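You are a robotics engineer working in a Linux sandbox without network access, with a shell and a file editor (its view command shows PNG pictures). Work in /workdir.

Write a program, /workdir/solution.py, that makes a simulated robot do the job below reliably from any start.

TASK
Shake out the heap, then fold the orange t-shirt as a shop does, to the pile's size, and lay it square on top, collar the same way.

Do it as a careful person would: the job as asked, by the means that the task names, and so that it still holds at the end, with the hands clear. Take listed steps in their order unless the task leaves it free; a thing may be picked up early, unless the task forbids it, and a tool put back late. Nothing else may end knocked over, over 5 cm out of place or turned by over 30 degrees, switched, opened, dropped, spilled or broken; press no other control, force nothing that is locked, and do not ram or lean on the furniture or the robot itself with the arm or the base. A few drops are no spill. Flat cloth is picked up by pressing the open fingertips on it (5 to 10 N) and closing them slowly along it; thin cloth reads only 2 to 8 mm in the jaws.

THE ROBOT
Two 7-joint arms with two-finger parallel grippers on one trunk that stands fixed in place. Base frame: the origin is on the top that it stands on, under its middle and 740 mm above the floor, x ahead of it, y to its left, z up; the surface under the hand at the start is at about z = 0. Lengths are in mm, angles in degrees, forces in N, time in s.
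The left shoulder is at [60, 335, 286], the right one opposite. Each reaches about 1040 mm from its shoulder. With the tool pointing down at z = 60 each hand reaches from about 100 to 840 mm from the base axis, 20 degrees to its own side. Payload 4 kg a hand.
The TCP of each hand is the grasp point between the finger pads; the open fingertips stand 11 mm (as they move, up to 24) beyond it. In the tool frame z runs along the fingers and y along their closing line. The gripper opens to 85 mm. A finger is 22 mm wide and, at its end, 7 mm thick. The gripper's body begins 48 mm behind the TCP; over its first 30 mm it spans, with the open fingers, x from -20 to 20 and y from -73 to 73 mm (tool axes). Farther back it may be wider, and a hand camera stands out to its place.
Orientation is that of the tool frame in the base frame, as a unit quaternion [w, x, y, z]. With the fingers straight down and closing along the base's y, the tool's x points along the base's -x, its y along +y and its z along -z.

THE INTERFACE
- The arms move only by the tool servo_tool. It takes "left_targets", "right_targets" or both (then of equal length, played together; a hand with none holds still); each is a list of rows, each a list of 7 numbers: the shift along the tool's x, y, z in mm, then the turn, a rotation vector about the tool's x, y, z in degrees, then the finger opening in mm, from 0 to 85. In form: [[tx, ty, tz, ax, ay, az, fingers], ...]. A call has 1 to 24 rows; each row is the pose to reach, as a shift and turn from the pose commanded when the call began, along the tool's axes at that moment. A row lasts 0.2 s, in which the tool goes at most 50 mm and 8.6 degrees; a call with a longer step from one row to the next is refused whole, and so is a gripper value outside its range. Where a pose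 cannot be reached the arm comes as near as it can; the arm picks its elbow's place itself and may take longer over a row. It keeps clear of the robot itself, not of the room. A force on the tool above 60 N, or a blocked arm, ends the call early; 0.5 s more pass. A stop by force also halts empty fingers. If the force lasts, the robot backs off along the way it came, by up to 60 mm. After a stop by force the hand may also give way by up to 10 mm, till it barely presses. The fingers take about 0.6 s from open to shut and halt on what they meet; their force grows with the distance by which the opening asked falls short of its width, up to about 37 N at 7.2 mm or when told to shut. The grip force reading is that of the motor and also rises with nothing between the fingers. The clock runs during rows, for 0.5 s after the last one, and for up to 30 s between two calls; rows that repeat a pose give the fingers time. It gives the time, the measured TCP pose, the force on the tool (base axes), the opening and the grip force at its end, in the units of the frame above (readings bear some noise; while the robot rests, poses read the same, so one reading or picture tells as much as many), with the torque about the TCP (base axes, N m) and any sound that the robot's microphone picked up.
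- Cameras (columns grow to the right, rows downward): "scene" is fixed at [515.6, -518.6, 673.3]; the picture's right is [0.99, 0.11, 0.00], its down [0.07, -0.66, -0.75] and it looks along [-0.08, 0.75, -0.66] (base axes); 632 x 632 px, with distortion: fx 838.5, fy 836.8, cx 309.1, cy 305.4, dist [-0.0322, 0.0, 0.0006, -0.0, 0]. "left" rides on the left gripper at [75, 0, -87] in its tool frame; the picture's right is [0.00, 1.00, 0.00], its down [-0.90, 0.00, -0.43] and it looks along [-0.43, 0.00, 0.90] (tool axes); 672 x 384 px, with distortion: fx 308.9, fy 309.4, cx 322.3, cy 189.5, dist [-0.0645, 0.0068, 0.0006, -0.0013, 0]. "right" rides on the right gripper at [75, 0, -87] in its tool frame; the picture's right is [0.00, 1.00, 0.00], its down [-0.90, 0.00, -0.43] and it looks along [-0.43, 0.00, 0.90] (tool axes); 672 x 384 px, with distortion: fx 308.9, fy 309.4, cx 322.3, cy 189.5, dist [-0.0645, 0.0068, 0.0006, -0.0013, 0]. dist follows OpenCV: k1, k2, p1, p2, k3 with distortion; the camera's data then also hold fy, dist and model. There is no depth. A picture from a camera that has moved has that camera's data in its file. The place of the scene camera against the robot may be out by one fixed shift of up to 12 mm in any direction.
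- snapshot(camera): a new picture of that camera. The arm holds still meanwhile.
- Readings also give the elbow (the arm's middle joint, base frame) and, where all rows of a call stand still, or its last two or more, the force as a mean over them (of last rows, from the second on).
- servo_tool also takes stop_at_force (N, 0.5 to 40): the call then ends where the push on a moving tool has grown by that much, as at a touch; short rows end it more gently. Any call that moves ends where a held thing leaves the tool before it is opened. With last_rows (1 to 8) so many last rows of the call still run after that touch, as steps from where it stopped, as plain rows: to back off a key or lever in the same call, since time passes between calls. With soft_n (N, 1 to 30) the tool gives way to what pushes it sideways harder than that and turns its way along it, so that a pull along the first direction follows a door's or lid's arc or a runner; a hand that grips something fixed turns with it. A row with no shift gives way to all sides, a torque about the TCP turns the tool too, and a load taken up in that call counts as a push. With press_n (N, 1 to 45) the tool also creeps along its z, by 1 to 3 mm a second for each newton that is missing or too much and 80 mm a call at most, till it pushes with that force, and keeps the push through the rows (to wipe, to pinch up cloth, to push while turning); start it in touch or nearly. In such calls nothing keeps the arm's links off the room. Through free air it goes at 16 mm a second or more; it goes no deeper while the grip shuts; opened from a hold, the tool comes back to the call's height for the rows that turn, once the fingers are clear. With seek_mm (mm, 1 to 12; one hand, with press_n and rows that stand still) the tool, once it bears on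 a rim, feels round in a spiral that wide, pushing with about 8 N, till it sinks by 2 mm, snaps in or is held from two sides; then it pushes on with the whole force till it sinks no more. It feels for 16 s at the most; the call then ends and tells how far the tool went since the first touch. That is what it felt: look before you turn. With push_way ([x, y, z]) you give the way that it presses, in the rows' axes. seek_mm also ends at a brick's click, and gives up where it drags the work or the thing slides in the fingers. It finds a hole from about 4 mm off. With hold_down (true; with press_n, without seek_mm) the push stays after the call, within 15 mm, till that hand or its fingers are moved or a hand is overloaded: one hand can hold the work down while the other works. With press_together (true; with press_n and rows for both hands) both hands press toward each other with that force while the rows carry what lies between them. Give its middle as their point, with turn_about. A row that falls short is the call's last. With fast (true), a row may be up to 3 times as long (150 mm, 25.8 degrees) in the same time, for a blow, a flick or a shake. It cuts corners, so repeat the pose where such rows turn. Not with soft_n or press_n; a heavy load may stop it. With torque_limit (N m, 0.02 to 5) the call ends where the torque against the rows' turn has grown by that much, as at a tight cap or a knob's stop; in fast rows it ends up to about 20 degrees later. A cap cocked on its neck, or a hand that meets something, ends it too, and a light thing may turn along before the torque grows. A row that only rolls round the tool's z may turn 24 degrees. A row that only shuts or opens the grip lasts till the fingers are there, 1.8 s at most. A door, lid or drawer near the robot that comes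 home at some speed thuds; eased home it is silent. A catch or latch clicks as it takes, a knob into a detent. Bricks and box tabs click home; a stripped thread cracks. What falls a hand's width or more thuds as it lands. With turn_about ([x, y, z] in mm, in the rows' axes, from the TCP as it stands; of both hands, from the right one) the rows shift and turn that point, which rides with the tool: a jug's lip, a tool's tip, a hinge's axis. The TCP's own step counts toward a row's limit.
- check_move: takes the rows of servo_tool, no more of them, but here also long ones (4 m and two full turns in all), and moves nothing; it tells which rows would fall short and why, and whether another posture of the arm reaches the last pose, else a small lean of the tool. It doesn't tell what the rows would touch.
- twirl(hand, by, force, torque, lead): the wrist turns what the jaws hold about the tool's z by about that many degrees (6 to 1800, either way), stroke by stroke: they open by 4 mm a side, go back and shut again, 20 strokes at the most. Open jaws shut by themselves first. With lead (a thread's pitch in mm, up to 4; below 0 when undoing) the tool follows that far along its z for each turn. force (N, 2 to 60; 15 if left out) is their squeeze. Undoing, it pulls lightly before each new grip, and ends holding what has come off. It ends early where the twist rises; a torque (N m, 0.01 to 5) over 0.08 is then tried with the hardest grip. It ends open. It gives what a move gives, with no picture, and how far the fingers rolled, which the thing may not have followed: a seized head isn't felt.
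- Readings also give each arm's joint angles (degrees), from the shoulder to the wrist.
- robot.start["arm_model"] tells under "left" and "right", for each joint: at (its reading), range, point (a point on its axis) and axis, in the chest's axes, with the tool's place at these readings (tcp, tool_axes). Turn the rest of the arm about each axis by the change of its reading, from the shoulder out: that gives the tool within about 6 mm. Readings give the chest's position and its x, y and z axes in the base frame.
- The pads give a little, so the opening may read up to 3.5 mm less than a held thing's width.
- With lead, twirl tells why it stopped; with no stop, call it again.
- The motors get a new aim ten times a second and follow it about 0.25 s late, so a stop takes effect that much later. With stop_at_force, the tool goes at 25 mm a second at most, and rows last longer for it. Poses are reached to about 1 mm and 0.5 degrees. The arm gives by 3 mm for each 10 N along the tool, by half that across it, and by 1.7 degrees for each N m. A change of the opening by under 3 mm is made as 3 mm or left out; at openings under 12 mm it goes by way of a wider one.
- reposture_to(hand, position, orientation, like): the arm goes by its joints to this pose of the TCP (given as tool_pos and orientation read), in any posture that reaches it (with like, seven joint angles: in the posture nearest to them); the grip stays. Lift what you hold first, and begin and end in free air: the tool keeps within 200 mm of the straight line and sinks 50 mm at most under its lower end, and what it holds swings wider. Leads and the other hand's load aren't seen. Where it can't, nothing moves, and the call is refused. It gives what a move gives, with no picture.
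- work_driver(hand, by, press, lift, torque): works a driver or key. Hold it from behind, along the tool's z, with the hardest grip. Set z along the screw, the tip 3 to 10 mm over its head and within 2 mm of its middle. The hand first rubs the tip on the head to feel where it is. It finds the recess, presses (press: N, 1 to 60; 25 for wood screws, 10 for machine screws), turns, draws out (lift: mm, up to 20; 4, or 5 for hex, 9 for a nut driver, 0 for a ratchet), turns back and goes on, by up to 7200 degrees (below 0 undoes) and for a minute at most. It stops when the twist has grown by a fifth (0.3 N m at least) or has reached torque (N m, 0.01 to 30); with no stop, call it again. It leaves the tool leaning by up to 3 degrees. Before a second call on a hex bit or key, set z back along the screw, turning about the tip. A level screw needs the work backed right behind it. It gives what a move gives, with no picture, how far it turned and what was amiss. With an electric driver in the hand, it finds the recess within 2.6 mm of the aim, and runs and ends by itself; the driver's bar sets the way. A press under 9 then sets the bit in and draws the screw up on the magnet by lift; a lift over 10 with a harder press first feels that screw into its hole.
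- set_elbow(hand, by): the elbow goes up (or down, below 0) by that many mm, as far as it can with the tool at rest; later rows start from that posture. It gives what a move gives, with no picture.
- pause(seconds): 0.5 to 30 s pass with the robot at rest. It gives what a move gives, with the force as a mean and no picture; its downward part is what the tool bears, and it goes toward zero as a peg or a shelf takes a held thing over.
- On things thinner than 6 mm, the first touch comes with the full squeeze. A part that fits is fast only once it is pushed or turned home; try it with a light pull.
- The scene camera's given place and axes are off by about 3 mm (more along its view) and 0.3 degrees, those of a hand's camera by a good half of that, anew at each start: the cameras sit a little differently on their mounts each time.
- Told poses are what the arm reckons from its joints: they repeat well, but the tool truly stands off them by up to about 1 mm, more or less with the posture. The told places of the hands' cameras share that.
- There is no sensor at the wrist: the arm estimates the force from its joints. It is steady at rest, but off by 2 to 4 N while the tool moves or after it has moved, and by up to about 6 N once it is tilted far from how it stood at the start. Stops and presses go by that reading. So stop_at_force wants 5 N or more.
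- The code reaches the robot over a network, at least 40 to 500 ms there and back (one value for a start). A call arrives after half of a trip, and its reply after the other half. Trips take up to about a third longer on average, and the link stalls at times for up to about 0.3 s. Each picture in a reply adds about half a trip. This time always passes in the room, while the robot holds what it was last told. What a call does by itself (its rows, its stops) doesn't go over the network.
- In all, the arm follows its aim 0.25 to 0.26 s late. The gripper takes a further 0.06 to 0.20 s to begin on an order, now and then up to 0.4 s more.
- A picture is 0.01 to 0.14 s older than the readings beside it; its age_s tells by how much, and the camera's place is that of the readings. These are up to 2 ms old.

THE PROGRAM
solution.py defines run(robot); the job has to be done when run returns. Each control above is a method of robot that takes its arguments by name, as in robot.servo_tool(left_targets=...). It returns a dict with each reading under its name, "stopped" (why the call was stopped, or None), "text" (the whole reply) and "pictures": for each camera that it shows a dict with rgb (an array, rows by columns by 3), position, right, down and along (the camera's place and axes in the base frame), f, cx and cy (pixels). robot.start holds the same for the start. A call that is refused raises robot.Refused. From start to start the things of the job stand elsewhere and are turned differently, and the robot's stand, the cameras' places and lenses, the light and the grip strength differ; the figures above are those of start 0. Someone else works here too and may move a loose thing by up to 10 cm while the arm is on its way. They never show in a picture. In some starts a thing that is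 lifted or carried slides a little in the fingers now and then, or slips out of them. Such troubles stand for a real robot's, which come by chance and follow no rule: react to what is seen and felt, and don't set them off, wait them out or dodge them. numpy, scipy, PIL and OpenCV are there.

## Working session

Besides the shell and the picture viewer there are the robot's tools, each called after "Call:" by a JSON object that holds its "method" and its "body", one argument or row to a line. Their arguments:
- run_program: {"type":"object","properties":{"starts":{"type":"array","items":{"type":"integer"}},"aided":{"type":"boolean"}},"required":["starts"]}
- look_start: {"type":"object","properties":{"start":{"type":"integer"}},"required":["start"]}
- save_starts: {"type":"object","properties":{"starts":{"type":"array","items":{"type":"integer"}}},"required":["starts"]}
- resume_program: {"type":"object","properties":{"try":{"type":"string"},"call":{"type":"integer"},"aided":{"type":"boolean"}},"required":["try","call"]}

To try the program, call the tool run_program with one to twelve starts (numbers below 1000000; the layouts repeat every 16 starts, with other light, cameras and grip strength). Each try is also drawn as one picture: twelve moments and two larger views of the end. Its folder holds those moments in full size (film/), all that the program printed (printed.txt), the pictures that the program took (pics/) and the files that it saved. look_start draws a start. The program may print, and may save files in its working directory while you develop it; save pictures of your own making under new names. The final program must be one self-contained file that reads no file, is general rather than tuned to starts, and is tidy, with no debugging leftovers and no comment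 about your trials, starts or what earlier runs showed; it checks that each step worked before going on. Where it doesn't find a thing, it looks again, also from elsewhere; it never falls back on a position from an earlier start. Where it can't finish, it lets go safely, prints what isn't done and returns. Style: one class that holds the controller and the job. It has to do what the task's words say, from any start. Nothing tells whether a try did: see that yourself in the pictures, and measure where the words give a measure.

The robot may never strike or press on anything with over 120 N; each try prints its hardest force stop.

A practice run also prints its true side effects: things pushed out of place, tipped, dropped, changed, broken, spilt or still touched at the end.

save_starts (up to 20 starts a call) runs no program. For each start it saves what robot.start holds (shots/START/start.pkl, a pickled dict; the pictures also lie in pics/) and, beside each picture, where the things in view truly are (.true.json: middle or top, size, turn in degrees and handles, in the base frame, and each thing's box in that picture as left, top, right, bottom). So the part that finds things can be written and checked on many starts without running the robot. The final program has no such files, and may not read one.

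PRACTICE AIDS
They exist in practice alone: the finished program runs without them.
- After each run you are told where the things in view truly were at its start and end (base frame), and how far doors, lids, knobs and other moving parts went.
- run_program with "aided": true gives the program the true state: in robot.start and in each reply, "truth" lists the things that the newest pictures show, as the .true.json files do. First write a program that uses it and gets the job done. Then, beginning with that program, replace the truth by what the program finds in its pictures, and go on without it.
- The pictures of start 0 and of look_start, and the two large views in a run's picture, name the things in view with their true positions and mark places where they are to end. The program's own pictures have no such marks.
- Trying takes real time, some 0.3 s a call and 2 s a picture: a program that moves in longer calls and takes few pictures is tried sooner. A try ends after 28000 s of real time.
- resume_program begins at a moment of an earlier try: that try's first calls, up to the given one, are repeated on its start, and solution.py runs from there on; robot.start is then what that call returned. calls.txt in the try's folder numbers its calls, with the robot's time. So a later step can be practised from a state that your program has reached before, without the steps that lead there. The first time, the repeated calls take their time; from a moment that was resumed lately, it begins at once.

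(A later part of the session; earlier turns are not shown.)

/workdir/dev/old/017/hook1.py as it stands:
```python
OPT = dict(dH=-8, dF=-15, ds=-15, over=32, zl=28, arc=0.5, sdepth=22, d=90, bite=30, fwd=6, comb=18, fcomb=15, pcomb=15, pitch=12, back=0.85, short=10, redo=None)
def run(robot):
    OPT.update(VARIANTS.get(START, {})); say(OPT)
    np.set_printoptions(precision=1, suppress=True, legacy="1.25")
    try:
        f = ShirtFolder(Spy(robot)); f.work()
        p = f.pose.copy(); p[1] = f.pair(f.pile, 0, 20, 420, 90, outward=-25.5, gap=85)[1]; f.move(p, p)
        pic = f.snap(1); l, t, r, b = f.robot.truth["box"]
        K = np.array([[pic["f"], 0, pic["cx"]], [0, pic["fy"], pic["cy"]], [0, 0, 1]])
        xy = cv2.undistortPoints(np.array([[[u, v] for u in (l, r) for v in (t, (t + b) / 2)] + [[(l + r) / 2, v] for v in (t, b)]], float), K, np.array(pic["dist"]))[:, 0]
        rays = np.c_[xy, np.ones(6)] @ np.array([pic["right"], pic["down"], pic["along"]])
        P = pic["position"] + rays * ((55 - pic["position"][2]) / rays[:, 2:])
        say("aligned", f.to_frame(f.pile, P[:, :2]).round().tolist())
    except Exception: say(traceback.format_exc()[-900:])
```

```bash
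cd /workdir/dev; cat p2_sight.py p3_find.py
```

```text
    # ---- Sight ----

    def snap(self, i):
        return self.robot.snapshot(camera=HANDS[i])["pictures"][HANDS[i]]

    @staticmethod
    def project(picture, z):
        """The pixel of each grid cell at height z, and whether it shows beside the open fingers."""
        rays = np.dstack([GRID, np.full(GRID.shape[:2], z)]) - picture["position"]
        depth = np.maximum(rays @ picture["along"], 1)
        x, y = rays @ picture["right"] / depth, rays @ picture["down"] / depth
        k1, k2, p1, p2, k3 = picture["dist"]
        r2 = np.minimum(x * x + y * y, 3)
        scale = 1 + r2 * (k1 + r2 * (k2 + r2 * k3))
        u = picture["f"] * (x * scale + 2 * p1 * x * y + p2 * (r2 + 2 * x * x)) + picture["cx"]
        v = picture["fy"] * (y * scale + p1 * (r2 + 2 * y * y) + 2 * p2 * x * y) + picture["cy"]
        rows, columns = picture["rgb"].shape[:2]
        inside = (r2 < 3) & (u > 1) & (u < columns - 2) & (v > 1) & (v < rows - 14)
        return u.astype(np.float32), v.astype(np.float32), inside & ((y < 0.125) | (np.abs(x) < 0.32))

    def top_view(self, pictures, z):
        """Log colours on the grid relative to the bare table's, each cell from the nearest camera."""
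        total, weights = 0, 0
        for picture in pictures:
            u, v, seen = self.project(picture, z)
            rgb = cv2.GaussianBlur(picture["rgb"].astype(np.float32), (0, 0), 0.7)
            colour = np.log(cv2.remap(rgb, u, v, cv2.INTER_LINEAR) + 4)
            camera = picture["position"][:Z]
            near = np.all(GRID < np.minimum(self.walls, camera + 200), axis=2)
            table = seen & near & (colour[..., 0] - colour[..., 2] < 0.7)
            weight = seen * np.exp(-np.linalg.norm(GRID - camera, axis=2) / 30)
            total = total + weight[..., None] * (colour - np.median(colour[table], axis=0))
            weights = weights + weight
        return (total / np.maximum(weights, 1e-30)[..., None]).astype(np.float32), weights > 0

    @staticmethod
    def orange(colour):
        """Where orange cloth lies, its print included."""
        red, green = colour[..., 0] - colour[..., 1], colour[..., 1] - colour[..., 2]
        mask = (red > 0.2) & (green > 0.17) & (red + green > 0.52) & (green < 3.5 * red)
        return ndimage.binary_opening(ndimage.binary_fill_holes(mask), iterations=2)

    @staticmethod
    def ink(colour, cloth):
        """The white and the dark parts of the print on a piece of cloth."""
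        grey = ndimage.binary_erosion(cloth, iterations=2) & (colour[..., 0] - colour[..., 2] < 0.3)
        return grey & (colour[..., 2] > 0.4), grey & (colour[..., 0] < 0)

    @staticmethod
    def blobs(mask, least=12000):
        """The separate pieces of a mask that cover at least so many square mm, largest first."""
        labels, _ = ndimage.label(mask)
        areas = np.bincount(labels.ravel())[1:] * CELL ** 2
        return [labels == k + 1 for k in np.argsort(-areas) if areas[k] >= least]

    def find_walls(self, colour, seen):
        """Where the table ends ahead and on the left: the strongest straight change of colour."""
        walls = []
        bare = np.where((seen & ~self.orange(colour))[..., None], colour, np.nan)
        for axis, view in ((X, bare), (Y, bare.swapaxes(0, 1))):
            places = np.unique(GRID[..., axis])[4:-4]
            if walls:
                view = view[:, :int(walls[0] / CELL)]
            change = view[8:] - view[:-8]
            lines = (places > 400) & (np.isfinite(change[..., 0]).sum(axis=1) * CELL > 200)
            change = np.nanmedian(change[lines], axis=1)
            strength = np.abs(change[:, 1]) + 3 * np.abs(change[:, 0] - change[:, 1])
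            walls.append(places[lines][np.argmax(strength)] - 2 * CELL)
        return np.array(walls)

    @staticmethod
    def clutter(colour, seen):
        """Where anything stands out from the table around it."""
        levels = np.clip(colour * 80 + 128, 0, 255).astype(np.uint8)
        change = (levels - cv2.medianBlur(levels, 25).astype(float)) / 80
        stands_out = (np.abs(change).max(axis=2) > 0.3) | (np.ptp(colour, axis=2) > 0.5)
        return ndimage.binary_opening(stands_out & ndimage.binary_erosion(seen, iterations=6))

    # ---- Finding things ----

    def look(self, place):
        """Pictures of both hand cameras from high above a place."""
        self.hover(self.pair(np.array([*place, 0]), 0, 150, 450, 90, outward=-10, gap=85))
        return [self.snap(0), self.snap(1)]

    def look_at_pile(self, place):
        """A picture of the right hand's camera from straight above the pile."""
        s = [max(0, 380 - place[X]), 0]
        self.hover(self.pair(np.array([*place, 0]), s, [400, 45], 420, 90, ahead=[0, -10], outward=-13, gap=85))
        return self.snap(1)

    @staticmethod
    def sample(values, points):
        cells = np.round((points - GRID[0, 0]) / CELL).astype(int)
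        cells = np.clip(cells, 0, np.array(values.shape[:2]) - 1)
        return values[cells[..., 0], cells[..., 1]]

    def on_pile(self, margin):
        return np.all(np.abs(self.to_frame(self.pile, GRID)) < self.pile_size / 2 + margin, axis=2)

    def print_frame(self, colour, cloth):
        """The middle of the print on a piece of cloth and its heading toward the collar, if it shows."""
        white, dark = self.ink(colour, cloth)
        if white.sum() * CELL ** 2 < 1500 or not dark.any():
            return None
        middle = GRID[white].mean(axis=0)
        return np.array([*middle, self.heading(middle - GRID[dark].mean(axis=0))])

    def printed(self, picture, z):
        """The piece of cloth, apart from where the shirt last lay, that shows the most print; and the print."""
        colour, _ = self.top_view([picture], z)
        pieces = [cloth for cloth in self.blobs(self.orange(colour)) if not np.any(cloth & self.shirt)]
        if not pieces:
            return None, None
        cloth = max(pieces, key=lambda piece: self.ink(colour, piece)[0].sum())
        return cloth, self.print_frame(colour, cloth)

    def survey(self):
        """Find the walls, the pile, the heap and a free lane in which to lay the shirt out."""
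        between_hands = np.array([350, self.pose[:, Y].mean()])
        self.ease_arms()
        for offset in SEARCH:
            pictures = self.look(between_hands + offset)
            colour, seen = self.top_view(pictures, 0)
            self.walls = self.find_walls(colour, seen)
            pile, mark = self.printed(pictures[1], 0)
            if mark is None:
                continue
            heaps = [cloth for cloth in self.blobs(self.orange(colour)) if not np.any(cloth & pile)]
            if heaps:
                self.find_pile(mark[:2], pictures[1])
                self.place = GRID[heaps[0]].mean(axis=0)
                cloths = ndimage.binary_dilation(heaps[0] | pile, iterations=15)
                self.choose_lane(self.clutter(colour, seen) & ~cloths | self.on_pile(0))
                return
        raise RuntimeError("the heap and the pile were not both found")

    def print_height(self, pictures):
        """The height of a print above the table, from its parallax in two pictures."""
        marks = [self.printed(picture, 0)[1][:2] for picture in pictures]
        slants = [(p["position"][:Z] - mark) / p["position"][Z] for p, mark in zip(pictures, marks)]
        parallax = slants[0] - slants[1]
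        return (marks[1] - marks[0]) @ parallax / (parallax @ parallax)

    def find_pile(self, place, from_afar=None):
        """The pile's frame, heading toward the collar, and size; given a picture from afar, also its height."""
        for offset in SEARCH:
            above = self.look_at_pile(place + offset)
            if from_afar and self.printed(above, 0)[1] is not None:
                self.pile_top = self.print_height([from_afar, above]) + 4
            cloth, mark = self.printed(above, 0.7 * self.pile_top)
            if mark is not None:
                centre, _, angle = cv2.minAreaRect(GRID[cloth].astype(np.float32))
                self.pile = np.array([*centre, mark[2] + self.wrap(angle - mark[2], 90)])
                self.pile_size = np.ptp(self.to_frame(self.pile, GRID[cloth]), axis=0) + CELL
                return
        raise RuntimeError("the pile was not found")

    def choose_lane(self, taken):
        """Where the hem is to lie so that the open shirt keeps clear of everything else."""
        x = min(630, self.walls[X] - 66)
        taken = taken & (GRID[..., X] > self.shoulders[0, X] + 80) & (GRID[..., X] < x)
        room = (ndimage.distance_transform_edt(~taken) - ndimage.distance_transform_edt(taken)) * CELL
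        s = np.arange(-LENGTH + 60, 0, 10.0)
        half = np.where(np.abs(s - CUFF_S) < 60, CUFF_T + 10, WIDTH / 2 + 15)
        shape = np.concatenate([np.c_[s, half * share] for share in np.linspace(-1, 1, 41)])
        ys = self.place[Y] + np.arange(-200, 200, 4)
        clearance = np.array([self.sample(room, shape + [x, y]).min() for y in ys])
        y = ys[np.argmax(np.minimum(clearance, 30) - 0.05 * np.abs(ys))]
        self.lane = np.array([min(x, max(590, 560 + 0.4 * abs(y))), y, 0])

    def find_shirt(self):
        """Map the shirt from above its middle."""
        for offset in (SEARCH[0], *SEARCH):
            above = self.place + offset
            self.colour, _ = self.top_view(self.look(above), 6)
            found = self.blobs(self.orange(self.colour) & ~self.on_pile(6))
            if found:
                self.shirt, self.place, self.stacked = found[0], GRID[found[0]].mean(axis=0), False
                if np.linalg.norm(self.place - above) < 70 + np.linalg.norm(offset):
                    return
        raise RuntimeError("the shirt was not found")

    # ---- The shirt's shape ----

    def tip(self, way):
        """A grip just inside the outermost point of the shirt along a way, clear of the pile."""
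        points = GRID[self.shirt & ~self.on_pile(25)]
        along = points @ way / np.linalg.norm(way)
        return points[along > along.max() - 25].mean(axis=0)

    def two_ends(self, way=None):
        """Grips at both ends of the shirt along a way, else along its longest one."""
        if way is None:
            hull = cv2.convexHull(GRID[self.shirt].astype(np.float32))[:, 0]
            way = max((hull[:, None] - hull).reshape(-1, 2), key=np.linalg.norm)
        return [self.tip(way), self.tip(-way)]

    def triangle(self):
        """The tip that lies farthest aside of the two ends, the end nearer to it and the other end."""
        ends = self.two_ends()
        aside = self.axes(self.heading(ends[0] - ends[1]))[1]
        apex = max(self.two_ends(aside), key=lambda tip: abs((tip - ends[0]) @ aside))
        return apex, *sorted(ends, key=lambda end: np.linalg.norm(end - apex))

    def corners(self):
        """The points at which the outline turns sharply outward."""
        outlines, _ = cv2.findContours(self.shirt.astype(np.uint8), cv2.RETR_EXTERNAL, cv2.CHAIN_APPROX_NONE)
        columns, rows = max(outlines, key=len)[:, 0].T
        cover = cv2.GaussianBlur(self.shirt.astype(np.float32), (0, 0), 16 / CELL)[rows, columns]
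        return GRID[rows, columns][(cover < 0.43) & (cover == ndimage.minimum_filter1d(cover, 31, mode="wrap"))]

    def find_hem(self):
        """The frame, heading outward, and half the span of a square-cornered end as wide as the body."""
        best, hem = 0.85, (None, 0)
        for left, right in permutations(self.corners(), 2):
            half = np.linalg.norm(left - right) / 2
            if not 0.85 < 2 * half / WIDTH < 1.1:
                continue
            frame = np.array([*(left + right) / 2, self.wrap(self.heading(left - right) - 90)])
            fits = []
            for beyond in (-18, 18):
                rim = [np.linspace([beyond, -half + 20], [beyond, half - 20], 20)]
                rim += [np.linspace([-20, t], [-140, t], 10) for t in SIDE * (WIDTH / 2 - 4 + 2 * beyond)]
                fits.append(self.sample(self.shirt, self.to_table(frame, np.concatenate(rim))) == (beyond < 0))
            if np.mean(fits) > best:
                best, hem = np.mean(fits), (frame, half)
        return hem

    def face_up(self):
        return self.ink(self.colour, self.shirt)[0].sum() * CELL ** 2 > 600

    def extent(self, origin, heading):
        """How far the shirt reaches from a point along a heading."""
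        points = self.to_frame(np.array([*origin, heading]), GRID[self.shirt])
        return points[np.abs(points[:, 1]) < 4, 0].max(initial=0)

    def edges(self, frame, s):
        """How far the shirt reaches to the left and to the right of a frame's axis at s."""
        return np.array([self.extent(self.to_table(frame, [at, 0]), frame[2] + 90 * side)
                         for at, side in np.broadcast(s, SIDE)])

    def body(self, stretch):
        """The frame at the far end, midway between the sides along a stretch; the length and the width."""
        frame = np.array([*self.place, 0])
        for _ in range(3):
            along = self.to_frame(frame, GRID[self.shirt])[:, 0]
            end = np.percentile(along, 98) + 0.018 * np.ptp(along)
            back = np.linspace(30, stretch, 20)
            edges = np.array([self.edges(frame, end - s) for s in back])
            slope, offset = np.polyfit(-back, edges @ SIDE / 2, 1)
            frame = np.array([*self.to_table(frame, [end, offset]), frame[2] + np.degrees(np.arctan(slope))])
        return frame, end - along.min(), np.median(edges.sum(axis=1))

    def outermost(self, frame, stretch, line):
        """For each side, the s along a stretch at which the shirt stands out most beyond a line."""
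        s, t = self.to_frame(frame, GRID[self.shirt]).T
        places = []
        for side in SIDE:
            beyond = np.where((s > stretch[0]) & (s < stretch[1]), side * t, 0) - line
            places.append(s[beyond > beyond.max() - np.clip(beyond.max() / 2, 4, 35)].mean())
        return np.array(places)

    def box(self, frame):
        """The middle and the size of the shirt in a frame."""
        points = self.to_frame(frame, GRID[self.shirt])
        return (points.min(axis=0) + points.max(axis=0)) / 2, np.ptp(points, axis=0)
```

```bash
cd /workdir/dev; cat p4_hand.py p5_job.py
```

```text
    # ---- Handling cloth ----

    def sideways(self, frame):
        """For each hand, the way from its side toward a frame's axis."""
        return -np.outer(SIDE, self.axes(frame[2])[1])

    def lengthways(self, heading):
        return np.tile(self.axes(heading)[0], (2, 1))

    def holding(self, least=0.8):
        return (self.pose[:, GAP] == 0) & (self.read("width") > least)

    def pinch(self, edges, inward, depth=22, force=8, thickness=2, least=1, busy=BOTH):
        """The busy hands take hold of edges of cloth, depth mm inward of them; the jaws must then read least mm.

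        The inner finger pins the cloth while the outer one slides along beneath and turns the edge up.
        """
        def closing(gap):
            poses = self.vary(edges, gap=gap, shift=inward * (depth - gap / 2))
            poses[:, LEAN_X:GAP] += inward * np.degrees(np.arcsin(thickness / (max(gap, 13, 2 * thickness) + 7)))
            poses = self.fit(poses, uneven=4)
            for pose, way, needed in zip(poses, inward, busy):
                across, along, _ = self.tool(pose)[1].as_matrix().T
                rise = along[Z] * np.sign(along[:Z] @ way) * (gap / 2 + 3.5)
                pose[Z] += max(rise, thickness - rise) + 5 * abs(across[Z]) if needed else 100
            return poses

        start = closing(depth + 10)
        self.move(self.vary(start, rise=185), self.vary(start, rise=65), step=100, fast=True)
        free = self.read("ft_force")[:, Z]
        self.move(*[self.vary(start, rise=rise) for rise in (14, 6, 2, 0)])
        press = np.clip(0.3 * (force + free - self.read("ft_force")[:, Z]), -6, 7)
        self.move(*[self.vary(closing(gap), rise=-press) for gap in (*np.linspace(depth + 10, 13, 5), 0, 0)])
        self.move(self.vary(self.pose, rise=12))
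        if not self.holding(least)[busy].all():
            self.let_go(-inward, 12)
            raise RuntimeError("the cloth was missed")

    def release(self, poses, onward, comb, gap=26):
        """Poses that open the jaws onward, then comb the edge that they held flat that way."""
        return [self.vary(poses, gap=gap, rise=rise, shift=onward * (gap / 2 + share * comb))
                for rise, share in ((1, 0), (2, 0), (3, 0.3), (4, 0.65), (6, 1), (25, 1), (65, 1))]

    def let_go(self, onward, comb):
        self.move(*self.release(self.pose, onward, comb))

    def shake_and_lay(self, poses, end=None, drop=LENGTH - 10):
        """Shake the shirt, which hangs drop mm, then lay it along the lane, the hands ending at x = end."""
        def hands(x, z):
            carrying = self.vary(poses, z=z, shift=[x, self.lane[Y]] - poses[busy, :Z].mean(axis=0))
            return np.where(busy[:, None], carrying, self.pair(self.lane, -150, 250, 300, 90))

        busy = self.holding()
        if not busy.any():
            raise RuntimeError("the shirt slipped")
        end = end or self.lane[X] - 24
        first = max(end + 40 - drop, 125)
        self.place = np.array([end + 40 - drop / 2, self.lane[Y]])
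        self.move(self.vary(self.pose, z=np.maximum(self.pose[:, Z], 250)), hands(300, 470))
        self.move(*[hands(300, z) for z in (480, 425, 495, 425, 495, 495)], step=140, fast=True)
        self.move(hands(first, drop + 45), hands(first, drop), hands(first + 15, drop - 40), hands(end - 20, 50),
                  hands(end, 16), step=35)
        held = self.holding()
        self.let_go(self.lengthways(0), 25)
        self.stage = self.stage + 1 if held.all() else 0

    def put_down(self):
        """After a mishap, leave the shirt on the table and free the hands."""
        with suppress(RuntimeError):
            if np.any(self.pose[self.holding(), Z] > 120):
                self.stacked = False
                self.shake_and_lay(self.pose)
        with suppress(RuntimeError):
            low = np.where(self.holding(), np.minimum(self.pose[:, Z], self.pile_top + 40), self.pose[:, Z])
            self.move(self.vary(self.pose, z=low))
        with suppress(RuntimeError):
            self.move(*[self.vary(self.pose, gap=30, rise=rise) for rise in (0, 0, 50)])

    def spread_by_ends(self, *ends):
        """Take the shirt by two ends, draw them apart till it is taut, shake it and lay it out."""
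        right, left = sorted(ends, key=lambda end: end[Y])
        frame = np.array([*(left + right) / 2, self.heading(left - right) - 90])
        half = np.linalg.norm(left - right) / 2
        self.pinch(self.pair(frame, 0, half + 6, 0, 0, outward=min(0, (half - 110) / 2)), self.sideways(frame))
        aloft = np.array([300, self.lane[Y], 0])
        half = max(half - 16, 85)
        self.move(self.vary(self.pose, z=160), self.pair(aloft, 0, half, 440, 0))
        half = max(half, CUFF_T - 10)
        try:
            self.move(self.pair(aloft, 0, half, 440, 0), step=4, stop_at_force=6)
        except RuntimeError:
            half = np.ptp(self.pose[:, Y]) / 2 - 10
        self.shake_and_lay(self.pair(aloft, 0, half, 440, 0), min(self.walls[X] - 80, 620), 370)

    def spread_by_hem(self, hem, half):
        """Take the shirt by the corners of its hem, shake it and lay it out, face down if the arms allow."""
        facing = self.wrap(hem[2] + 180 * self.face_up())
        frame = np.array([*hem[:2], facing if abs(facing) < 115 else self.wrap(facing, 180)])
        self.pinch(self.pair(frame, 0, half - 16, 0, 90), -self.lengthways(hem[2]))
        lifted = self.pair(np.array([380, self.lane[Y], 0]), 0, half - 18, 250, 90)
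        self.move(lifted)
        self.shake_and_lay(lifted)

    def spread_by_tip(self, tip, heading, floor=0):
        """Lift the shirt with one hand by a tip that points along a heading, so that it falls open."""
        busy = (SIDE > 0) == (tip[Y] > self.lane[Y])
        yaw = (SIDE * heading + 45) % 180 + 45
        hands = self.pair(np.array([*tip, 0]), ~busy * (380 - tip[X]), ~busy * 280, floor, np.where(busy, yaw, 90))
        self.pinch(hands, -self.lengthways(heading), busy=busy)
        self.shake_and_lay(hands)

    def spread(self):
        """Shake the shirt by the points that bring it nearer to lying open, face down, hem away.

        While no hem shows, three stages follow each other: by both ends, by the tip that hung lowest
        and the end across from it, and by the lowest tip alone.
        """
        hem, half = self.find_hem()
        apex, near, far = self.triangle()
        if hem is not None and abs(hem[2]) > 60:
            self.spread_by_hem(hem, half)
        elif hem is not None and self.shirt.sum() * CELL ** 2 > 0.8 * WIDTH * LENGTH:
            self.spread_by_ends(*((apex, near) if self.face_up() else self.two_ends(self.axes(hem[2])[1])))
        elif self.stage < 2:
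            self.spread_by_ends((near, apex)[self.stage], far)
        else:
            self.spread_by_tip(apex, self.heading(apex - self.place))

    def turn_flaps(self, frame, s, busy, line, height, slant, tried):
        """One busy hand after the other carries the edge at s over its fold line and lets go."""
        depth = 19 + 5 * tried
        t = np.where(busy, self.edges(frame, s), CUFF_T)
        self.pinch(self.pair(frame, s, t, 0, 180), self.sideways(frame), depth, 8 + 2 * tried, busy=busy)
        slack = np.clip(CUFF_T - 12 - t, 0, 14) * (s < CUFF_S + 60) * (t > line + 60)
        t = t + slack - depth
        if slack.any():
            self.move(self.pair(frame, s, t, np.where(busy, 12, 110), 180), step=10)
        for i in np.flatnonzero(busy):
            arc = [self.pair(frame, s + slant * share, line + (t - line) * np.cos(np.pi * share),
                             8 + (height - 8) * share + 0.75 * (t - line) * np.sin(np.pi * share), 180)
                   for share in np.linspace(0, 1, 4 + int((t[i] - line) / 20))[1:]]
            arc += self.release(arc[-1], self.sideways(frame), 15)
            arc.append(self.pair(frame, s, 190, 110, 180, gap=26))
            self.move(*[np.where(np.c_[SIDE] == SIDE[i], poses, self.pose) for poses in arc], step=44)

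    def turn_collar(self, frame, length, tried):
        """Take both shoulders and carry them over to the hem."""
        inside = self.pair(frame, 75 - length, 25, 0, 45, ahead=-13, outward=-13)
        headings = frame[2] + 135 * SIDE
        outward = self.axes(headings)[0].T
        reach = np.array([[self.extent(pose[:Z], heading)] for pose, heading in zip(inside, headings)])
        self.pinch(self.vary(inside, shift=outward * reach), -outward, 25 + 4 * tried, 9 + 2 * tried, 4, 1.4)
        s, t = self.to_frame(frame, self.pose[:, :Z]).T
        crease = (min(34, self.walls[X] - 15 - frame[X]) - length) / 2
        self.move(*[self.pair(frame, crease - (crease - s) * np.cos(np.pi * share), SIDE * t + 4 * share,
                              3 + 28 * share + 0.5 * (crease - s) * np.sin(np.pi * share),
                              45 + 90 * share, -14, -min(28, 14 + 36 * share))
                    for share in np.linspace(0, 1, 15)[1:]], step=46)
        self.place = self.to_table(frame, [-100, 0])
        self.let_go(self.axes(frame[2] + 45 * SIDE)[0].T, 18)

    def carry_to_pile(self, frame, t):
        """Scoop the folded shirt up by its sides, t from the frame's axis, and drape it onto the pile."""
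        def hands(base, back, z, pitch=20):
            return self.pair(base, s - back, t, z, 180, pitch, -24)

        middle, size = self.box(frame)
        hang = size[0] - 85
        s = middle[0] - size[0] / 2 + hang
        depth = np.clip(np.max(self.edges(frame, s) - t), 25, 70)
        self.pinch(self.pair(frame, s, t + depth, 0, 180), self.sideways(frame), depth, 10, 9, 4.7)
        goal = np.array([*self.to_table(self.pile, [6, 0] - middle), self.pile[2]])
        top, back = self.pile_top, 0.83 * hang
        self.move(hands(frame, 25, 70), hands(frame, hang / 2, top + hang + 27), step=30)
        self.move(hands(goal, 80, top + hang + 27), hands(goal, back, top + hang + 12), step=35)
        if not self.holding().all():
            raise RuntimeError("the folded shirt slipped")
        self.stacked = True
        self.move(hands(goal, back, top + back), hands(goal, 0.2 * back, top + 50), hands(goal, 0, top + 24),
                  hands(goal, 0, top + 20, 0), step=25)
        self.let_go(-self.sideways(goal), 15)

    # ---- The job ----

    def attempt(self, action, *arguments):
        """Do one piece of handling; if it is cut short, put the shirt down. The caller looks at the outcome."""
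        try:
            action(*arguments)
        except RuntimeError:
            self.put_down()

    def shake_out(self):
        """Spread the shirt till it lies flat and face down, collar toward the robot; give its hem's frame."""
        self.find_shirt()
        for tried in range(SPREADS):
            self.attempt(self.spread)
            self.find_shirt()
            frame, length, width = self.body(200)
            least = max(0.952 - 0.008 * tried, 0.92)
            if length > least * LENGTH and least < width / WIDTH < 1.1 and abs(frame[2]) < 20 and not self.face_up():
                return frame
        raise RuntimeError("it did not come to lie open")

    def fold_in(self, frame, stretch, line, height, slant):
        """Fold whatever stands out beyond the lines on both sides along a stretch onto the back."""
        for tried in range(TRIES + 1):
            s = self.outermost(frame, stretch, line)
            busy = self.edges(frame, s) > self.pile_size[1] / 2 + 22
            if not busy.any():
                return
            if tried < TRIES:
                self.attempt(self.turn_flaps, frame, s, busy, line, height, slant, tried)
                self.find_shirt()
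        raise RuntimeError("a side did not stay folded")

    def fold_sides(self, frame):
        """Fold the sides in, first near the hem, then by the cuffs; the bend takes up some of the width."""
        half = self.pile_size[1] / 2
        self.fold_in(frame, (-76, -64), half, 10, 0)
        self.fold_in(frame, (-LENGTH, -150), half - 15, 16, -30)
        frame = self.body(350)[0]
        if not all(-40 < self.edges(frame, s).sum() - 2 * half < 28 for s in (-100, -200, -300)):
            raise RuntimeError("its sides did not fold to the pile's width")

    def fold_half(self):
        """Fold the collar over to the hem; give the hem's frame and the lower half's edges."""
        for tried in range(TRIES):
            frame, length, _ = self.body(350)
            lower = self.edges(frame, -70)
            self.attempt(self.turn_collar, frame, length, tried)
            self.find_shirt()
            if self.face_up():
                return frame, lower
        raise RuntimeError("its collar did not come over to the hem")

    def stack(self, frame, lower):
        """Lay the folded shirt on the pile, looking at both just before."""
        for tried in range(TRIES):
            self.find_pile(self.pile[:2])
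            self.find_shirt()
            middle, size = self.box(frame)
            mark = self.print_frame(self.colour, self.shirt)
            if mark is None or np.abs(size - self.pile_size).max() > 40:
                raise RuntimeError("it did not fold to the pile's size")
            self.attempt(self.carry_to_pile, frame, np.maximum(lower - 30 - 6 * tried, 45))
            if self.stacked:
                return self.check_stack(self.to_frame(frame, mark[:2]) - middle)
        raise RuntimeError("it could not be carried")

    def check_stack(self, due):
        """Make sure that the shirt keeps within the pile's edges, its print upright and where it is due."""
        cloth, mark = self.printed(self.look_at_pile(self.pile[:2]), self.pile_top + 15)
        if mark is None or abs(self.wrap(mark[2] - self.pile[2])) > 25:
            raise RuntimeError("its collar does not point the pile's way")
        beyond = np.abs(self.to_frame(self.pile, GRID[cloth])) - self.pile_size / 2
        if beyond.max() > 25 or np.abs(self.to_frame(self.pile, mark[:2]) - due).max() > 25:
            raise RuntimeError("it does not lie square on the pile")

    def work(self):
        """Do the job; where a step cannot be mended, shake the shirt out anew."""
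        for _ in range(ROUNDS):
            undone = "shaken out, folded or stacked"
            try:
                if self.lane is None:
                    self.survey()
                if self.stacked:
                    collar = self.to_table(self.pile, [self.pile_size[0] / 2 - 18, 0])
                    self.attempt(self.spread_by_tip, collar, self.pile[2], self.pile_top + 3)
                frame = self.shake_out()
                undone = "folded or stacked"
                self.fold_sides(frame)
                frame, lower = self.fold_half()
                undone = "neatly stacked"
                return self.stack(frame, lower)
            except (RuntimeError, ValueError) as trouble:
                report = f"The shirt is not {undone}: {trouble}."
                self.put_down()
        print(report)


def run(robot):
    ShirtFolder(robot).work()
```

```bash
cd /workdir/dev; cat hook0.py hook1.py; cat ed.py; cat posture.py; ls ../runs | tail -30; sed -n 70,100p ../runs/019_start143/calls.txt | cut -c1-200
```

```text
import os, sys, time, json, traceback
_log = open("log.txt", "w")
def say(*a): print(*a, file=_log, flush=True)
START = int(os.getcwd().split("start")[-1].split("_")[0])
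def things(r, name): return [o for o in r.get("truth") or [] if o["name"] == name]
class Spy:
    def __init__(s, robot):
        s.r = robot; s.start = robot.start; s.Refused = robot.Refused; s.t0 = time.time(); s.n = 0; s.truth = None
    def __getattr__(s, name):
        def call(**kw):
            l = getattr(s.r, name)(**kw); s.n += 1
            who = "/".join(f.name for f in traceback.extract_stack()[-6:-1] if f.name not in ("move", "play", "run", "<listcomp>", "<module>", "work"))
            if name == "snapshot":
                t = things(l, "orange t-shirt")
                if t:
                    s.truth = t[0]
                    if kw["camera"] == "right": say("   truth", {k: np.round(v).astype(int).tolist() if k != "lies_open" else v for k, v in t[0].items() if k not in ("name", "box")})
                say(f"#{s.n} snap {kw['camera']} {who.split('/snap')[0].split('/')[-1]}")
            elif name == "check_move": say(l)
            else:
                I = lambda v: ",".join(str(int(round(x))) for x in v)
                say(f"#{s.n} [{time.time()-s.t0:.0f}s t={l['clock']}] {name[:5]} {who} n={len(kw.get('left_targets', []))}", *[f"| {I(l[h+'_tool_pos'])} F{I(l[h+'_ft_force'])} w{l[h+'_width']} E{I(l[h+'_elbow'])} J{I(l[h+'_joint angles'])}" for h in ("left", "right")], "STOP " + l["stopped"] if l["stopped"] else "", *[f"STOP {k}: {v}" for k, v in l.items() if "reach" in k or "sound" in k])
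            return l
        return call
for _old, _new in VARIANTS.get(START, []):
    assert SRC.count(_old) == 1, _old
    SRC = SRC.replace(_old, _new)
exec(compile(SRC, "sol", "exec"))
class Dev(ShirtFolder):
    def survey(s):
        super().survey(); say("survey", s.walls, s.pile, s.pile_size, s.pile_top, s.lane)
    def spread(s):
        say("hem", *s.find_hem(), s.face_up(), s.shirt.sum() * 4, s.stage); super().spread()
    def spread_by_tip(s, *a):
        say("tip", a); super().spread_by_tip(*a)
    def fold_sides(s, frame):
        say("open", *s.body(200))
        try: super().fold_sides(frame)
        finally:
            frame, length, width = s.body(350)
            say("strip", frame, length, width, [s.edges(frame, -x).round().tolist() for x in (20, 100, 200, 300, 360)])
    def outermost(s, frame, *a):
        r = super().outermost(frame, *a); say("flap", r, s.edges(frame, r)); return r
    def box(s, frame):
        middle, size = super().box(frame)
        if sys._getframe(1).f_code.co_name == "stack": say("packet", np.array([*s.to_table(frame, middle), frame[2]]), size, middle, s.print_frame(s.colour, s.shirt))
        return middle, size
    def printed(s, picture, z):
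        cloth, mark = super().printed(picture, z); g = sys._getframe(1)
        if g.f_code.co_name == "check_stack" and mark is not None:
            say("final", np.max(np.abs(s.to_frame(s.pile, GRID[cloth])) - s.pile_size / 2), s.to_frame(s.pile, mark[:2]) - g.f_locals["due"], s.wrap(mark[2] - s.pile[2]))
        return cloth, mark
    def check_stack(s, due):
        super().check_stack(due); say("DONE")
    def put_down(s):
        e = sys.exc_info()[1]
        say("Interrupted:" if sys._getframe(1).f_code.co_name == "attempt" else "Starting over:", e)
        if isinstance(e, ValueError): say(traceback.format_exc()[-700:])
        super().put_down()
def run(robot):
    say(VARIANTS.get(START))
    np.set_printoptions(precision=1, suppress=True, legacy="1.25")
    try: Dev(Spy(robot)).work()
    except Exception: say(traceback.format_exc()[-900:])
def sub(fn,*pairs):
    s=open(fn).read()
    for a,b in pairs:
        assert s.count(a)==1,(fn,a,s.count(a))
        s=s.replace(a,b)
    open(fn,'w').write(s)
import glob,re,sys,numpy as np,collections
S=collections.defaultdict(list)
for d in sorted(glob.glob(f"/workdir/runs/{sys.argv[1]}*")):
    seen=set(); prev=None
    for l in open(d+"/log.txt"):
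        J=re.findall(r" E(\S+) J(\S+)",l)
        if not J: continue
        q=np.array([[int(x) for x in (e+","+j).split(",")] for e,j in J]); who=l.split(" ")[4].split("/")[-2:]
        for i in (0,1):
            for name,bad in (("J2",q[i,4]<-18),("J6",q[i,8]<-15),("J5",abs(q[i,7])>100),("J7",abs(q[i,9])>172),("J1",abs(q[i,3])>125)):
                if bad and (i,name) not in seen: seen.add((i,name)); print(d[14:],l.split(" ")[0],"/".join(who),"LR"[i],name,q[i].tolist())
        if " repos " in l and prev is not None and np.abs(q-prev)[:,3:].max()<4: S["noop"].append(f"{d[14:17]}_{d[23:]}{l.split(' ')[0]}")
        prev=q
print(S["noop"])
017_start118
017_start119
017_start120
017_start121
017_start122
017_start125
018_start128
018_start129
018_start130
018_start131
018_start132
018_start133
018_start134
018_start135
018_start136
018_start137
018_start138
018_start139
019_start140
019_start141
019_start142
019_start143
019_start144
019_start145
019_start146
019_start147
019_start152
019_start153
019_start154
019_start155
70 140.9 s servo_tool
71 141.1 s snapshot
72 143.3 s servo_tool
73 143.4 s snapshot
74 143.6 s snapshot
75 146.3 s servo_tool
76 148.0 s servo_tool
77 150.0 s servo_tool
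78 150.8 s servo_tool
79 154.5 s servo_tool
80 157.9 s servo_tool
81 161.4 s servo_tool
82 163.4 s servo_tool
83 165.8 s servo_tool
84 166.6 s reposture_to
85 167.9 s servo_tool
86 168.7 s servo_tool
87 170.0 s servo_tool
88 170.8 s servo_tool
89 172.2 s servo_tool
90 173.4 s servo_tool
91 174.9 s servo_tool
92 175.7 s reposture_to
93 177.1 s servo_tool
94 177.9 s servo_tool
95 179.2 s servo_tool
96 180.2 s servo_tool
97 181.5 s servo_tool
98 182.7 s servo_tool
99 184.2 s servo_tool
100 185.1 s reposture_to
```

```bash
cd /workdir/dev; grep -n "" ../runs/019_start143/log.txt | sed -n 75,125p | cut -c1-260
```

```text
75:flap [-347.7 -205.5] [100.7  83.3]
76:strip [604.6  -1.7  -3. ] 436.32334815159936 166.4543484476348 [[81.0, 78.0], [83.0, 82.0], [83.0, 85.0], [84.0, 84.0], [93.0, 84.0]]
77:#60 [839s t=121.9] servo attempt/turn_collar/pinch n=6 | 209,94,92 F-1,0,-2 w34.8 E195,260,678 J30,21,-8,139,-41,25,139 | 196,-59,91 F0,0,-1 w34.8 E223,-275,670 J21,24,-32,138,-14,14,96 
78:#61 [848s t=123.5] servo attempt/turn_collar/pinch n=5 | 210,93,27 F-1,0,3 w34.8 E309,264,618 J16,38,-26,141,-54,4,155 | 197,-58,27 F0,1,4 w34.8 E294,-226,620 J25,38,-28,141,-11,-2,96 
79:#62 [879s t=126.2] servo attempt/turn_collar/pinch n=8 | 222,85,28 F-2,2,7 w2.7 E372,362,567 J-5,49,-41,141,-49,0,161 | 207,-46,28 F0,0,2 w4.5 E238,-179,636 J42,34,-17,142,-16,-7,93 
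80:#63 [892s t=127.0] servo attempt/turn_collar/pinch n=1 | 222,85,39 F-2,0,0 w2.7 E356,356,584 J-4,46,-40,141,-49,3,160 | 206,-46,39 F-1,0,-2 w3.9 E226,-188,646 J42,32,-17,141,-16,-4,92 
81:#64 [953s t=131.9] servo fold_half/attempt/turn_collar n=20 | 596,75,54 F-3,0,1 w2.7 E371,233,552 J18,51,11,86,-49,49,70 | 593,-83,52 F-2,1,-1 w3.9 E387,-325,551 J2,51,-15,88,-28,38,54 
82:#65 [981s t=134.4] servo attempt/turn_collar/let_go n=7 | 615,95,118 F-1,0,-1 w25.5 E328,256,602 J17,41,10,92,-50,42,75 | 610,-105,116 F0,0,-2 w26.1 E343,-346,597 J-2,43,-17,93,-29,32,56 
83:#66 [983s t=136.7] servo find_shirt/look/hover n=5 | 504,156,461 F-1,-1,-1 w85.2 E219,306,675 J10,23,-8,51,-6,104,70 | 505,-148,461 F1,1,-1 w85.2 E226,-312,672 J8,24,-15,50,-3,104,67 
84:#67 [984s t=138.3] repos fold_half/find_shirt/look/hover/ease_arms n=0 | 504,156,460 F-1,-1,-1 w85.2 E219,306,675 J11,23,-8,51,-6,104,70 | 505,-148,461 F0,1,-2 w85.2 E241,-340,666 J-1,26,-35,49,6,104,61 
85:#68 snap left look
86:   truth {'centre': [508, 1, 15], 'corners': [[412, 90, 20], [419, -94, 25], [616, -77, 29], [607, 83, 14]], 'top_z': 44, 'own_corners': [[586, 17, 5], [586, -37, 6], [525, 32, 9], [554, -11, 14]], 'lies_open': 0.27, 'neck': [624, -10, 2]}
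87:#69 snap right look
88:#70 [989s t=140.9] servo find_pile/look_at_pile/hover n=5 | 384,30,431 F0,0,-1 w85.2 E143,298,697 J25,12,-14,72,-7,88,51 | 386,-420,430 F-1,0,-2 w85.2 E136,-410,692 J-43,16,-30,70,-2,109,103 
89:   truth {'centre': [508, 1, 15], 'corners': [[412, 90, 20], [419, -94, 25], [616, -77, 29], [607, 83, 14]], 'top_z': 44, 'own_corners': [[586, 17, 5], [586, -37, 6], [525, 32, 9], [554, -11, 14]], 'lies_open': 0.27, 'neck': [624, -10, 2]}
90:#71 snap right look_at_pile
91:#72 [993s t=143.3] servo find_shirt/look/hover n=6 | 515,153,460 F-1,-1,0 w85.2 E232,304,669 J10,24,-9,48,-6,104,70 | 515,-150,461 F1,1,-2 w85.2 E251,-336,661 J0,28,-34,47,6,105,62 
92:#73 snap left look
93:   truth {'centre': [508, 1, 15], 'corners': [[412, 90, 20], [419, -94, 25], [616, -77, 29], [607, 83, 14]], 'top_z': 44, 'own_corners': [[586, 17, 5], [586, -37, 6], [525, 32, 9], [554, -11, 14]], 'lies_open': 0.27, 'neck': [624, -10, 2]}
94:#74 snap right look
95:packet [516.1   3.9  -3. ] [221.  197.7] [-88.7   0.8] [497.5   2.5  -2.8]
96:#75 [999s t=146.3] servo attempt/carry_to_pile/pinch n=7 | 546,85,90 F0,0,-1 w57.3 E279,93,556 J49,50,47,88,-48,62,16 | 537,-82,89 F-1,0,-2 w56.7 E284,-136,585 J42,44,32,90,-38,54,2 
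97:#76 [1009s t=148.0] servo attempt/carry_to_pile/pinch n=5 | 546,85,25 F0,-1,1 w57.3 E304,83,524 J47,55,43,90,-54,55,20 | 537,-82,25 F0,-1,1 w57.3 E314,-128,554 J40,50,28,92,-42,46,6 
98:#77 [1042s t=150.0] servo attempt/carry_to_pile/pinch n=7 | 545,64,30 F-2,1,4 w8.1 E330,128,538 J38,53,34,93,-63,55,32 | 539,-61,30 F0,-1,1 w6.9 E337,-181,565 J29,48,18,96,-54,42,21 
99:#78 [1058s t=150.8] servo attempt/carry_to_pile/pinch n=1 | 544,62,41 F-2,1,-1 w8.1 E324,129,545 J38,52,35,93,-62,56,31 | 538,-60,41 F0,2,-2 w6.3 E331,-181,571 J30,47,18,96,-53,43,20 
100:#79 [1113s t=154.5] servo stack/attempt/carry_to_pile n=8 | 469,67,225 F-1,0,-1 w7.5 E136,243,691 J52,15,36,118,-52,34,25 | 462,-57,224 F0,2,-1 w6.3 E240,-415,656 J-22,29,-70,117,-128,-28,98 
101:#80 [1173s t=157.9] servo stack/attempt/carry_to_pile n=13 | 334,-276,209 F0,0,-1 w7.5 E112,84,623 J79,36,29,87,-46,38,0 | 278,-388,210 F0,1,-1 w6.3 E-106,-631,530 J-116,55,-123,141,-137,-53,121 
102:#81 [1242s t=161.4] servo stack/attempt/carry_to_pile n=12 | 441,-333,82 F-1,-1,0 w7.5 E291,6,423 J55,71,17,31,-40,73,-13 | 383,-443,83 F-1,0,-2 w6.3 E70,-712,463 J-87,66,-82,123,-122,-51,128 
103:#82 [1267s t=163.4] servo attempt/carry_to_pile/let_go n=7 | 454,-308,147 F0,-1,-2 w25.5 E294,27,460 J53,65,17,31,-38,78,-14 | 369,-468,148 F0,0,-1 w26.4 E25,-699,486 J-94,62,-92,118,-132,-61,136 
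104:#83 [1272s t=165.8] servo check_stack/look_at_pile/hover n=8 | 408,-83,354 F-1,0,-2 w66.0 E178,196,667 J50,25,15,69,-22,80,35 | 382,-437,344 F-1,1,-1 w66.0 E212,-690,443 J-65,69,-131,90,-132,-117,175  STOP right hand out of reach, approached as far as the 
105:#84 [1273s t=166.6] repos check_stack/check_stack/look_at_pile/hover/ease_arms n=0 | 407,-83,353 F-1,0,-2 w66.0 E178,196,667 J50,25,15,69,-22,80,35 | 382,-438,344 F-1,1,-1 w66.0 E211,-690,443 J-65,69,-131,90,-132,-117,175 
106:#85 [1275s t=167.9] servo check_stack/look_at_pile/hover n=8 | 404,-67,365 F-1,0,-1 w85.2 E171,207,673 J50,23,15,70,-21,82,38 | 382,-436,344 F-1,0,-1 w85.2 E213,-689,443 J-65,69,-131,90,-132,-117,176  STOP right hand out of reach, approached as far as the 
107:Starting over: right hand out of reach, approached as far as the arm can
108:#86 [1275s t=168.7] servo put_down/put_down n=1 | 404,-67,365 F-1,0,-1 w85.2 E171,207,672 J50,23,15,70,-21,82,38 | 382,-436,344 F-1,0,-1 w85.2 E213,-689,443 J-65,69,-131,90,-132,-117,176 
109:#87 [1277s t=170.0] servo put_down/put_down n=4 | 405,-63,378 F-1,-1,-1 w30.3 E171,210,674 J49,23,15,68,-20,84,37 | 381,-436,350 F0,0,-2 w29.7 E210,-689,448 J-65,68,-131,89,-132,-118,175  STOP right hand out of reach, approached as far as the arm can: row 
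110:tip (array([ 468.9, -417.3]), -27.97947311401368, 42.67594397113588)
111:#88 [1278s t=170.8] servo spread_by_tip/spread_by_tip/pinch n=4 | 391,-99,365 F0,-1,0 w30.3 E184,162,651 J55,30,13,57,-14,91,37 | 388,-433,340 F0,0,-2 w29.7 E218,-686,444 J-64,68,-130,90,-131,-117,176  STOP right hand out of reach, approached as far as the
112:Interrupted: right hand out of reach, approached as far as the arm can
113:#89 [1279s t=172.2] servo attempt/put_down/put_down n=1 | 390,-99,365 F0,-1,0 w30.3 E184,162,651 J55,30,13,57,-14,91,37 | 388,-433,340 F0,0,-1 w32.7 E218,-686,446 J-64,68,-130,90,-131,-117,176 
114:#90 [1280s t=173.4] servo attempt/put_down/put_down n=4 | 390,-99,390 F-1,1,-2 w30.3 E187,161,650 J55,30,13,52,-14,96,36 | 387,-431,346 F0,0,-3 w29.7 E218,-683,451 J-64,68,-131,89,-131,-117,176  STOP right hand out of reach, approached as far as the arm ca
115:#91 [1282s t=174.9] servo find_shirt/look/hover n=6 | 422,-35,410 F-1,0,-1 w43.5 E189,197,663 J48,26,13,55,-14,97,46 | 404,-390,362 F1,0,-4 w43.5 E259,-656,463 J-56,66,-131,87,-130,-118,176  STOP right hand out of reach, approached as far as the arm can: r
116:#92 [1283s t=175.7] repos shake_out/find_shirt/look/hover/ease_arms n=0 | 422,-35,409 F-1,0,-1 w43.5 E190,197,663 J48,26,13,55,-14,97,46 | 404,-390,362 F1,0,-4 w43.5 E259,-656,463 J-56,66,-131,87,-130,-118,176 
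117:#93 [1285s t=177.1] servo find_shirt/look/hover n=9 | 433,-12,415 F-1,-2,-2 w84.9 E189,209,668 J45,25,13,56,-14,97,50 | 412,-368,369 F0,1,-1 w84.9 E278,-641,469 J-53,65,-132,86,-130,-117,176  STOP right hand out of reach, approached as far as the arm can: 
118:Starting over: right hand out of reach, approached as far as the arm can
119:#94 [1286s t=177.9] servo put_down/put_down n=1 | 433,-12,415 F-1,-2,-2 w84.9 E189,209,668 J45,25,13,56,-14,97,50 | 412,-368,369 F0,0,-1 w84.9 E278,-641,469 J-53,65,-132,86,-130,-117,176 
120:#95 [1287s t=179.2] servo put_down/put_down n=4 | 433,-10,429 F-1,-1,0 w30.3 E191,209,667 J44,25,13,53,-14,100,49 | 411,-367,375 F1,1,-2 w30.3 E276,-639,473 J-53,64,-132,86,-130,-118,175  STOP right hand out of reach, approached as far as the arm can: row 
121:tip (array([ 468.9, -417.3]), -27.97947311401368, 42.67594397113588)
122:#96 [1288s t=180.2] servo spread_by_tip/spread_by_tip/pinch n=4 | 405,-73,390 F0,0,0 w30.3 E192,159,647 J54,31,15,50,-12,99,44 | 414,-370,363 F0,1,-2 w30.3 E278,-641,467 J-53,65,-131,87,-129,-117,176  STOP right hand out of reach, approached as far as the 
123:Interrupted: right hand out of reach, approached as far as the arm can
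124:#97 [1290s t=181.5] servo attempt/put_down/put_down n=1 | 405,-72,390 F1,0,0 w30.3 E192,160,647 J54,31,15,51,-12,99,44 | 414,-370,364 F0,1,-2 w33.3 E278,-641,467 J-52,65,-131,87,-129,-117,176 
125:#98 [1291s t=182.7] servo attempt/put_down/put_down n=4 | 404,-72,415 F0,-1,-1 w30.3 E197,157,644 J53,31,14,44,-12,104,43 | 414,-369,367 F0,0,-3 w30.3 E277,-639,471 J-52,64,-131,87,-129,-117,175  STOP right hand out of reach, approached as far as the arm c
```

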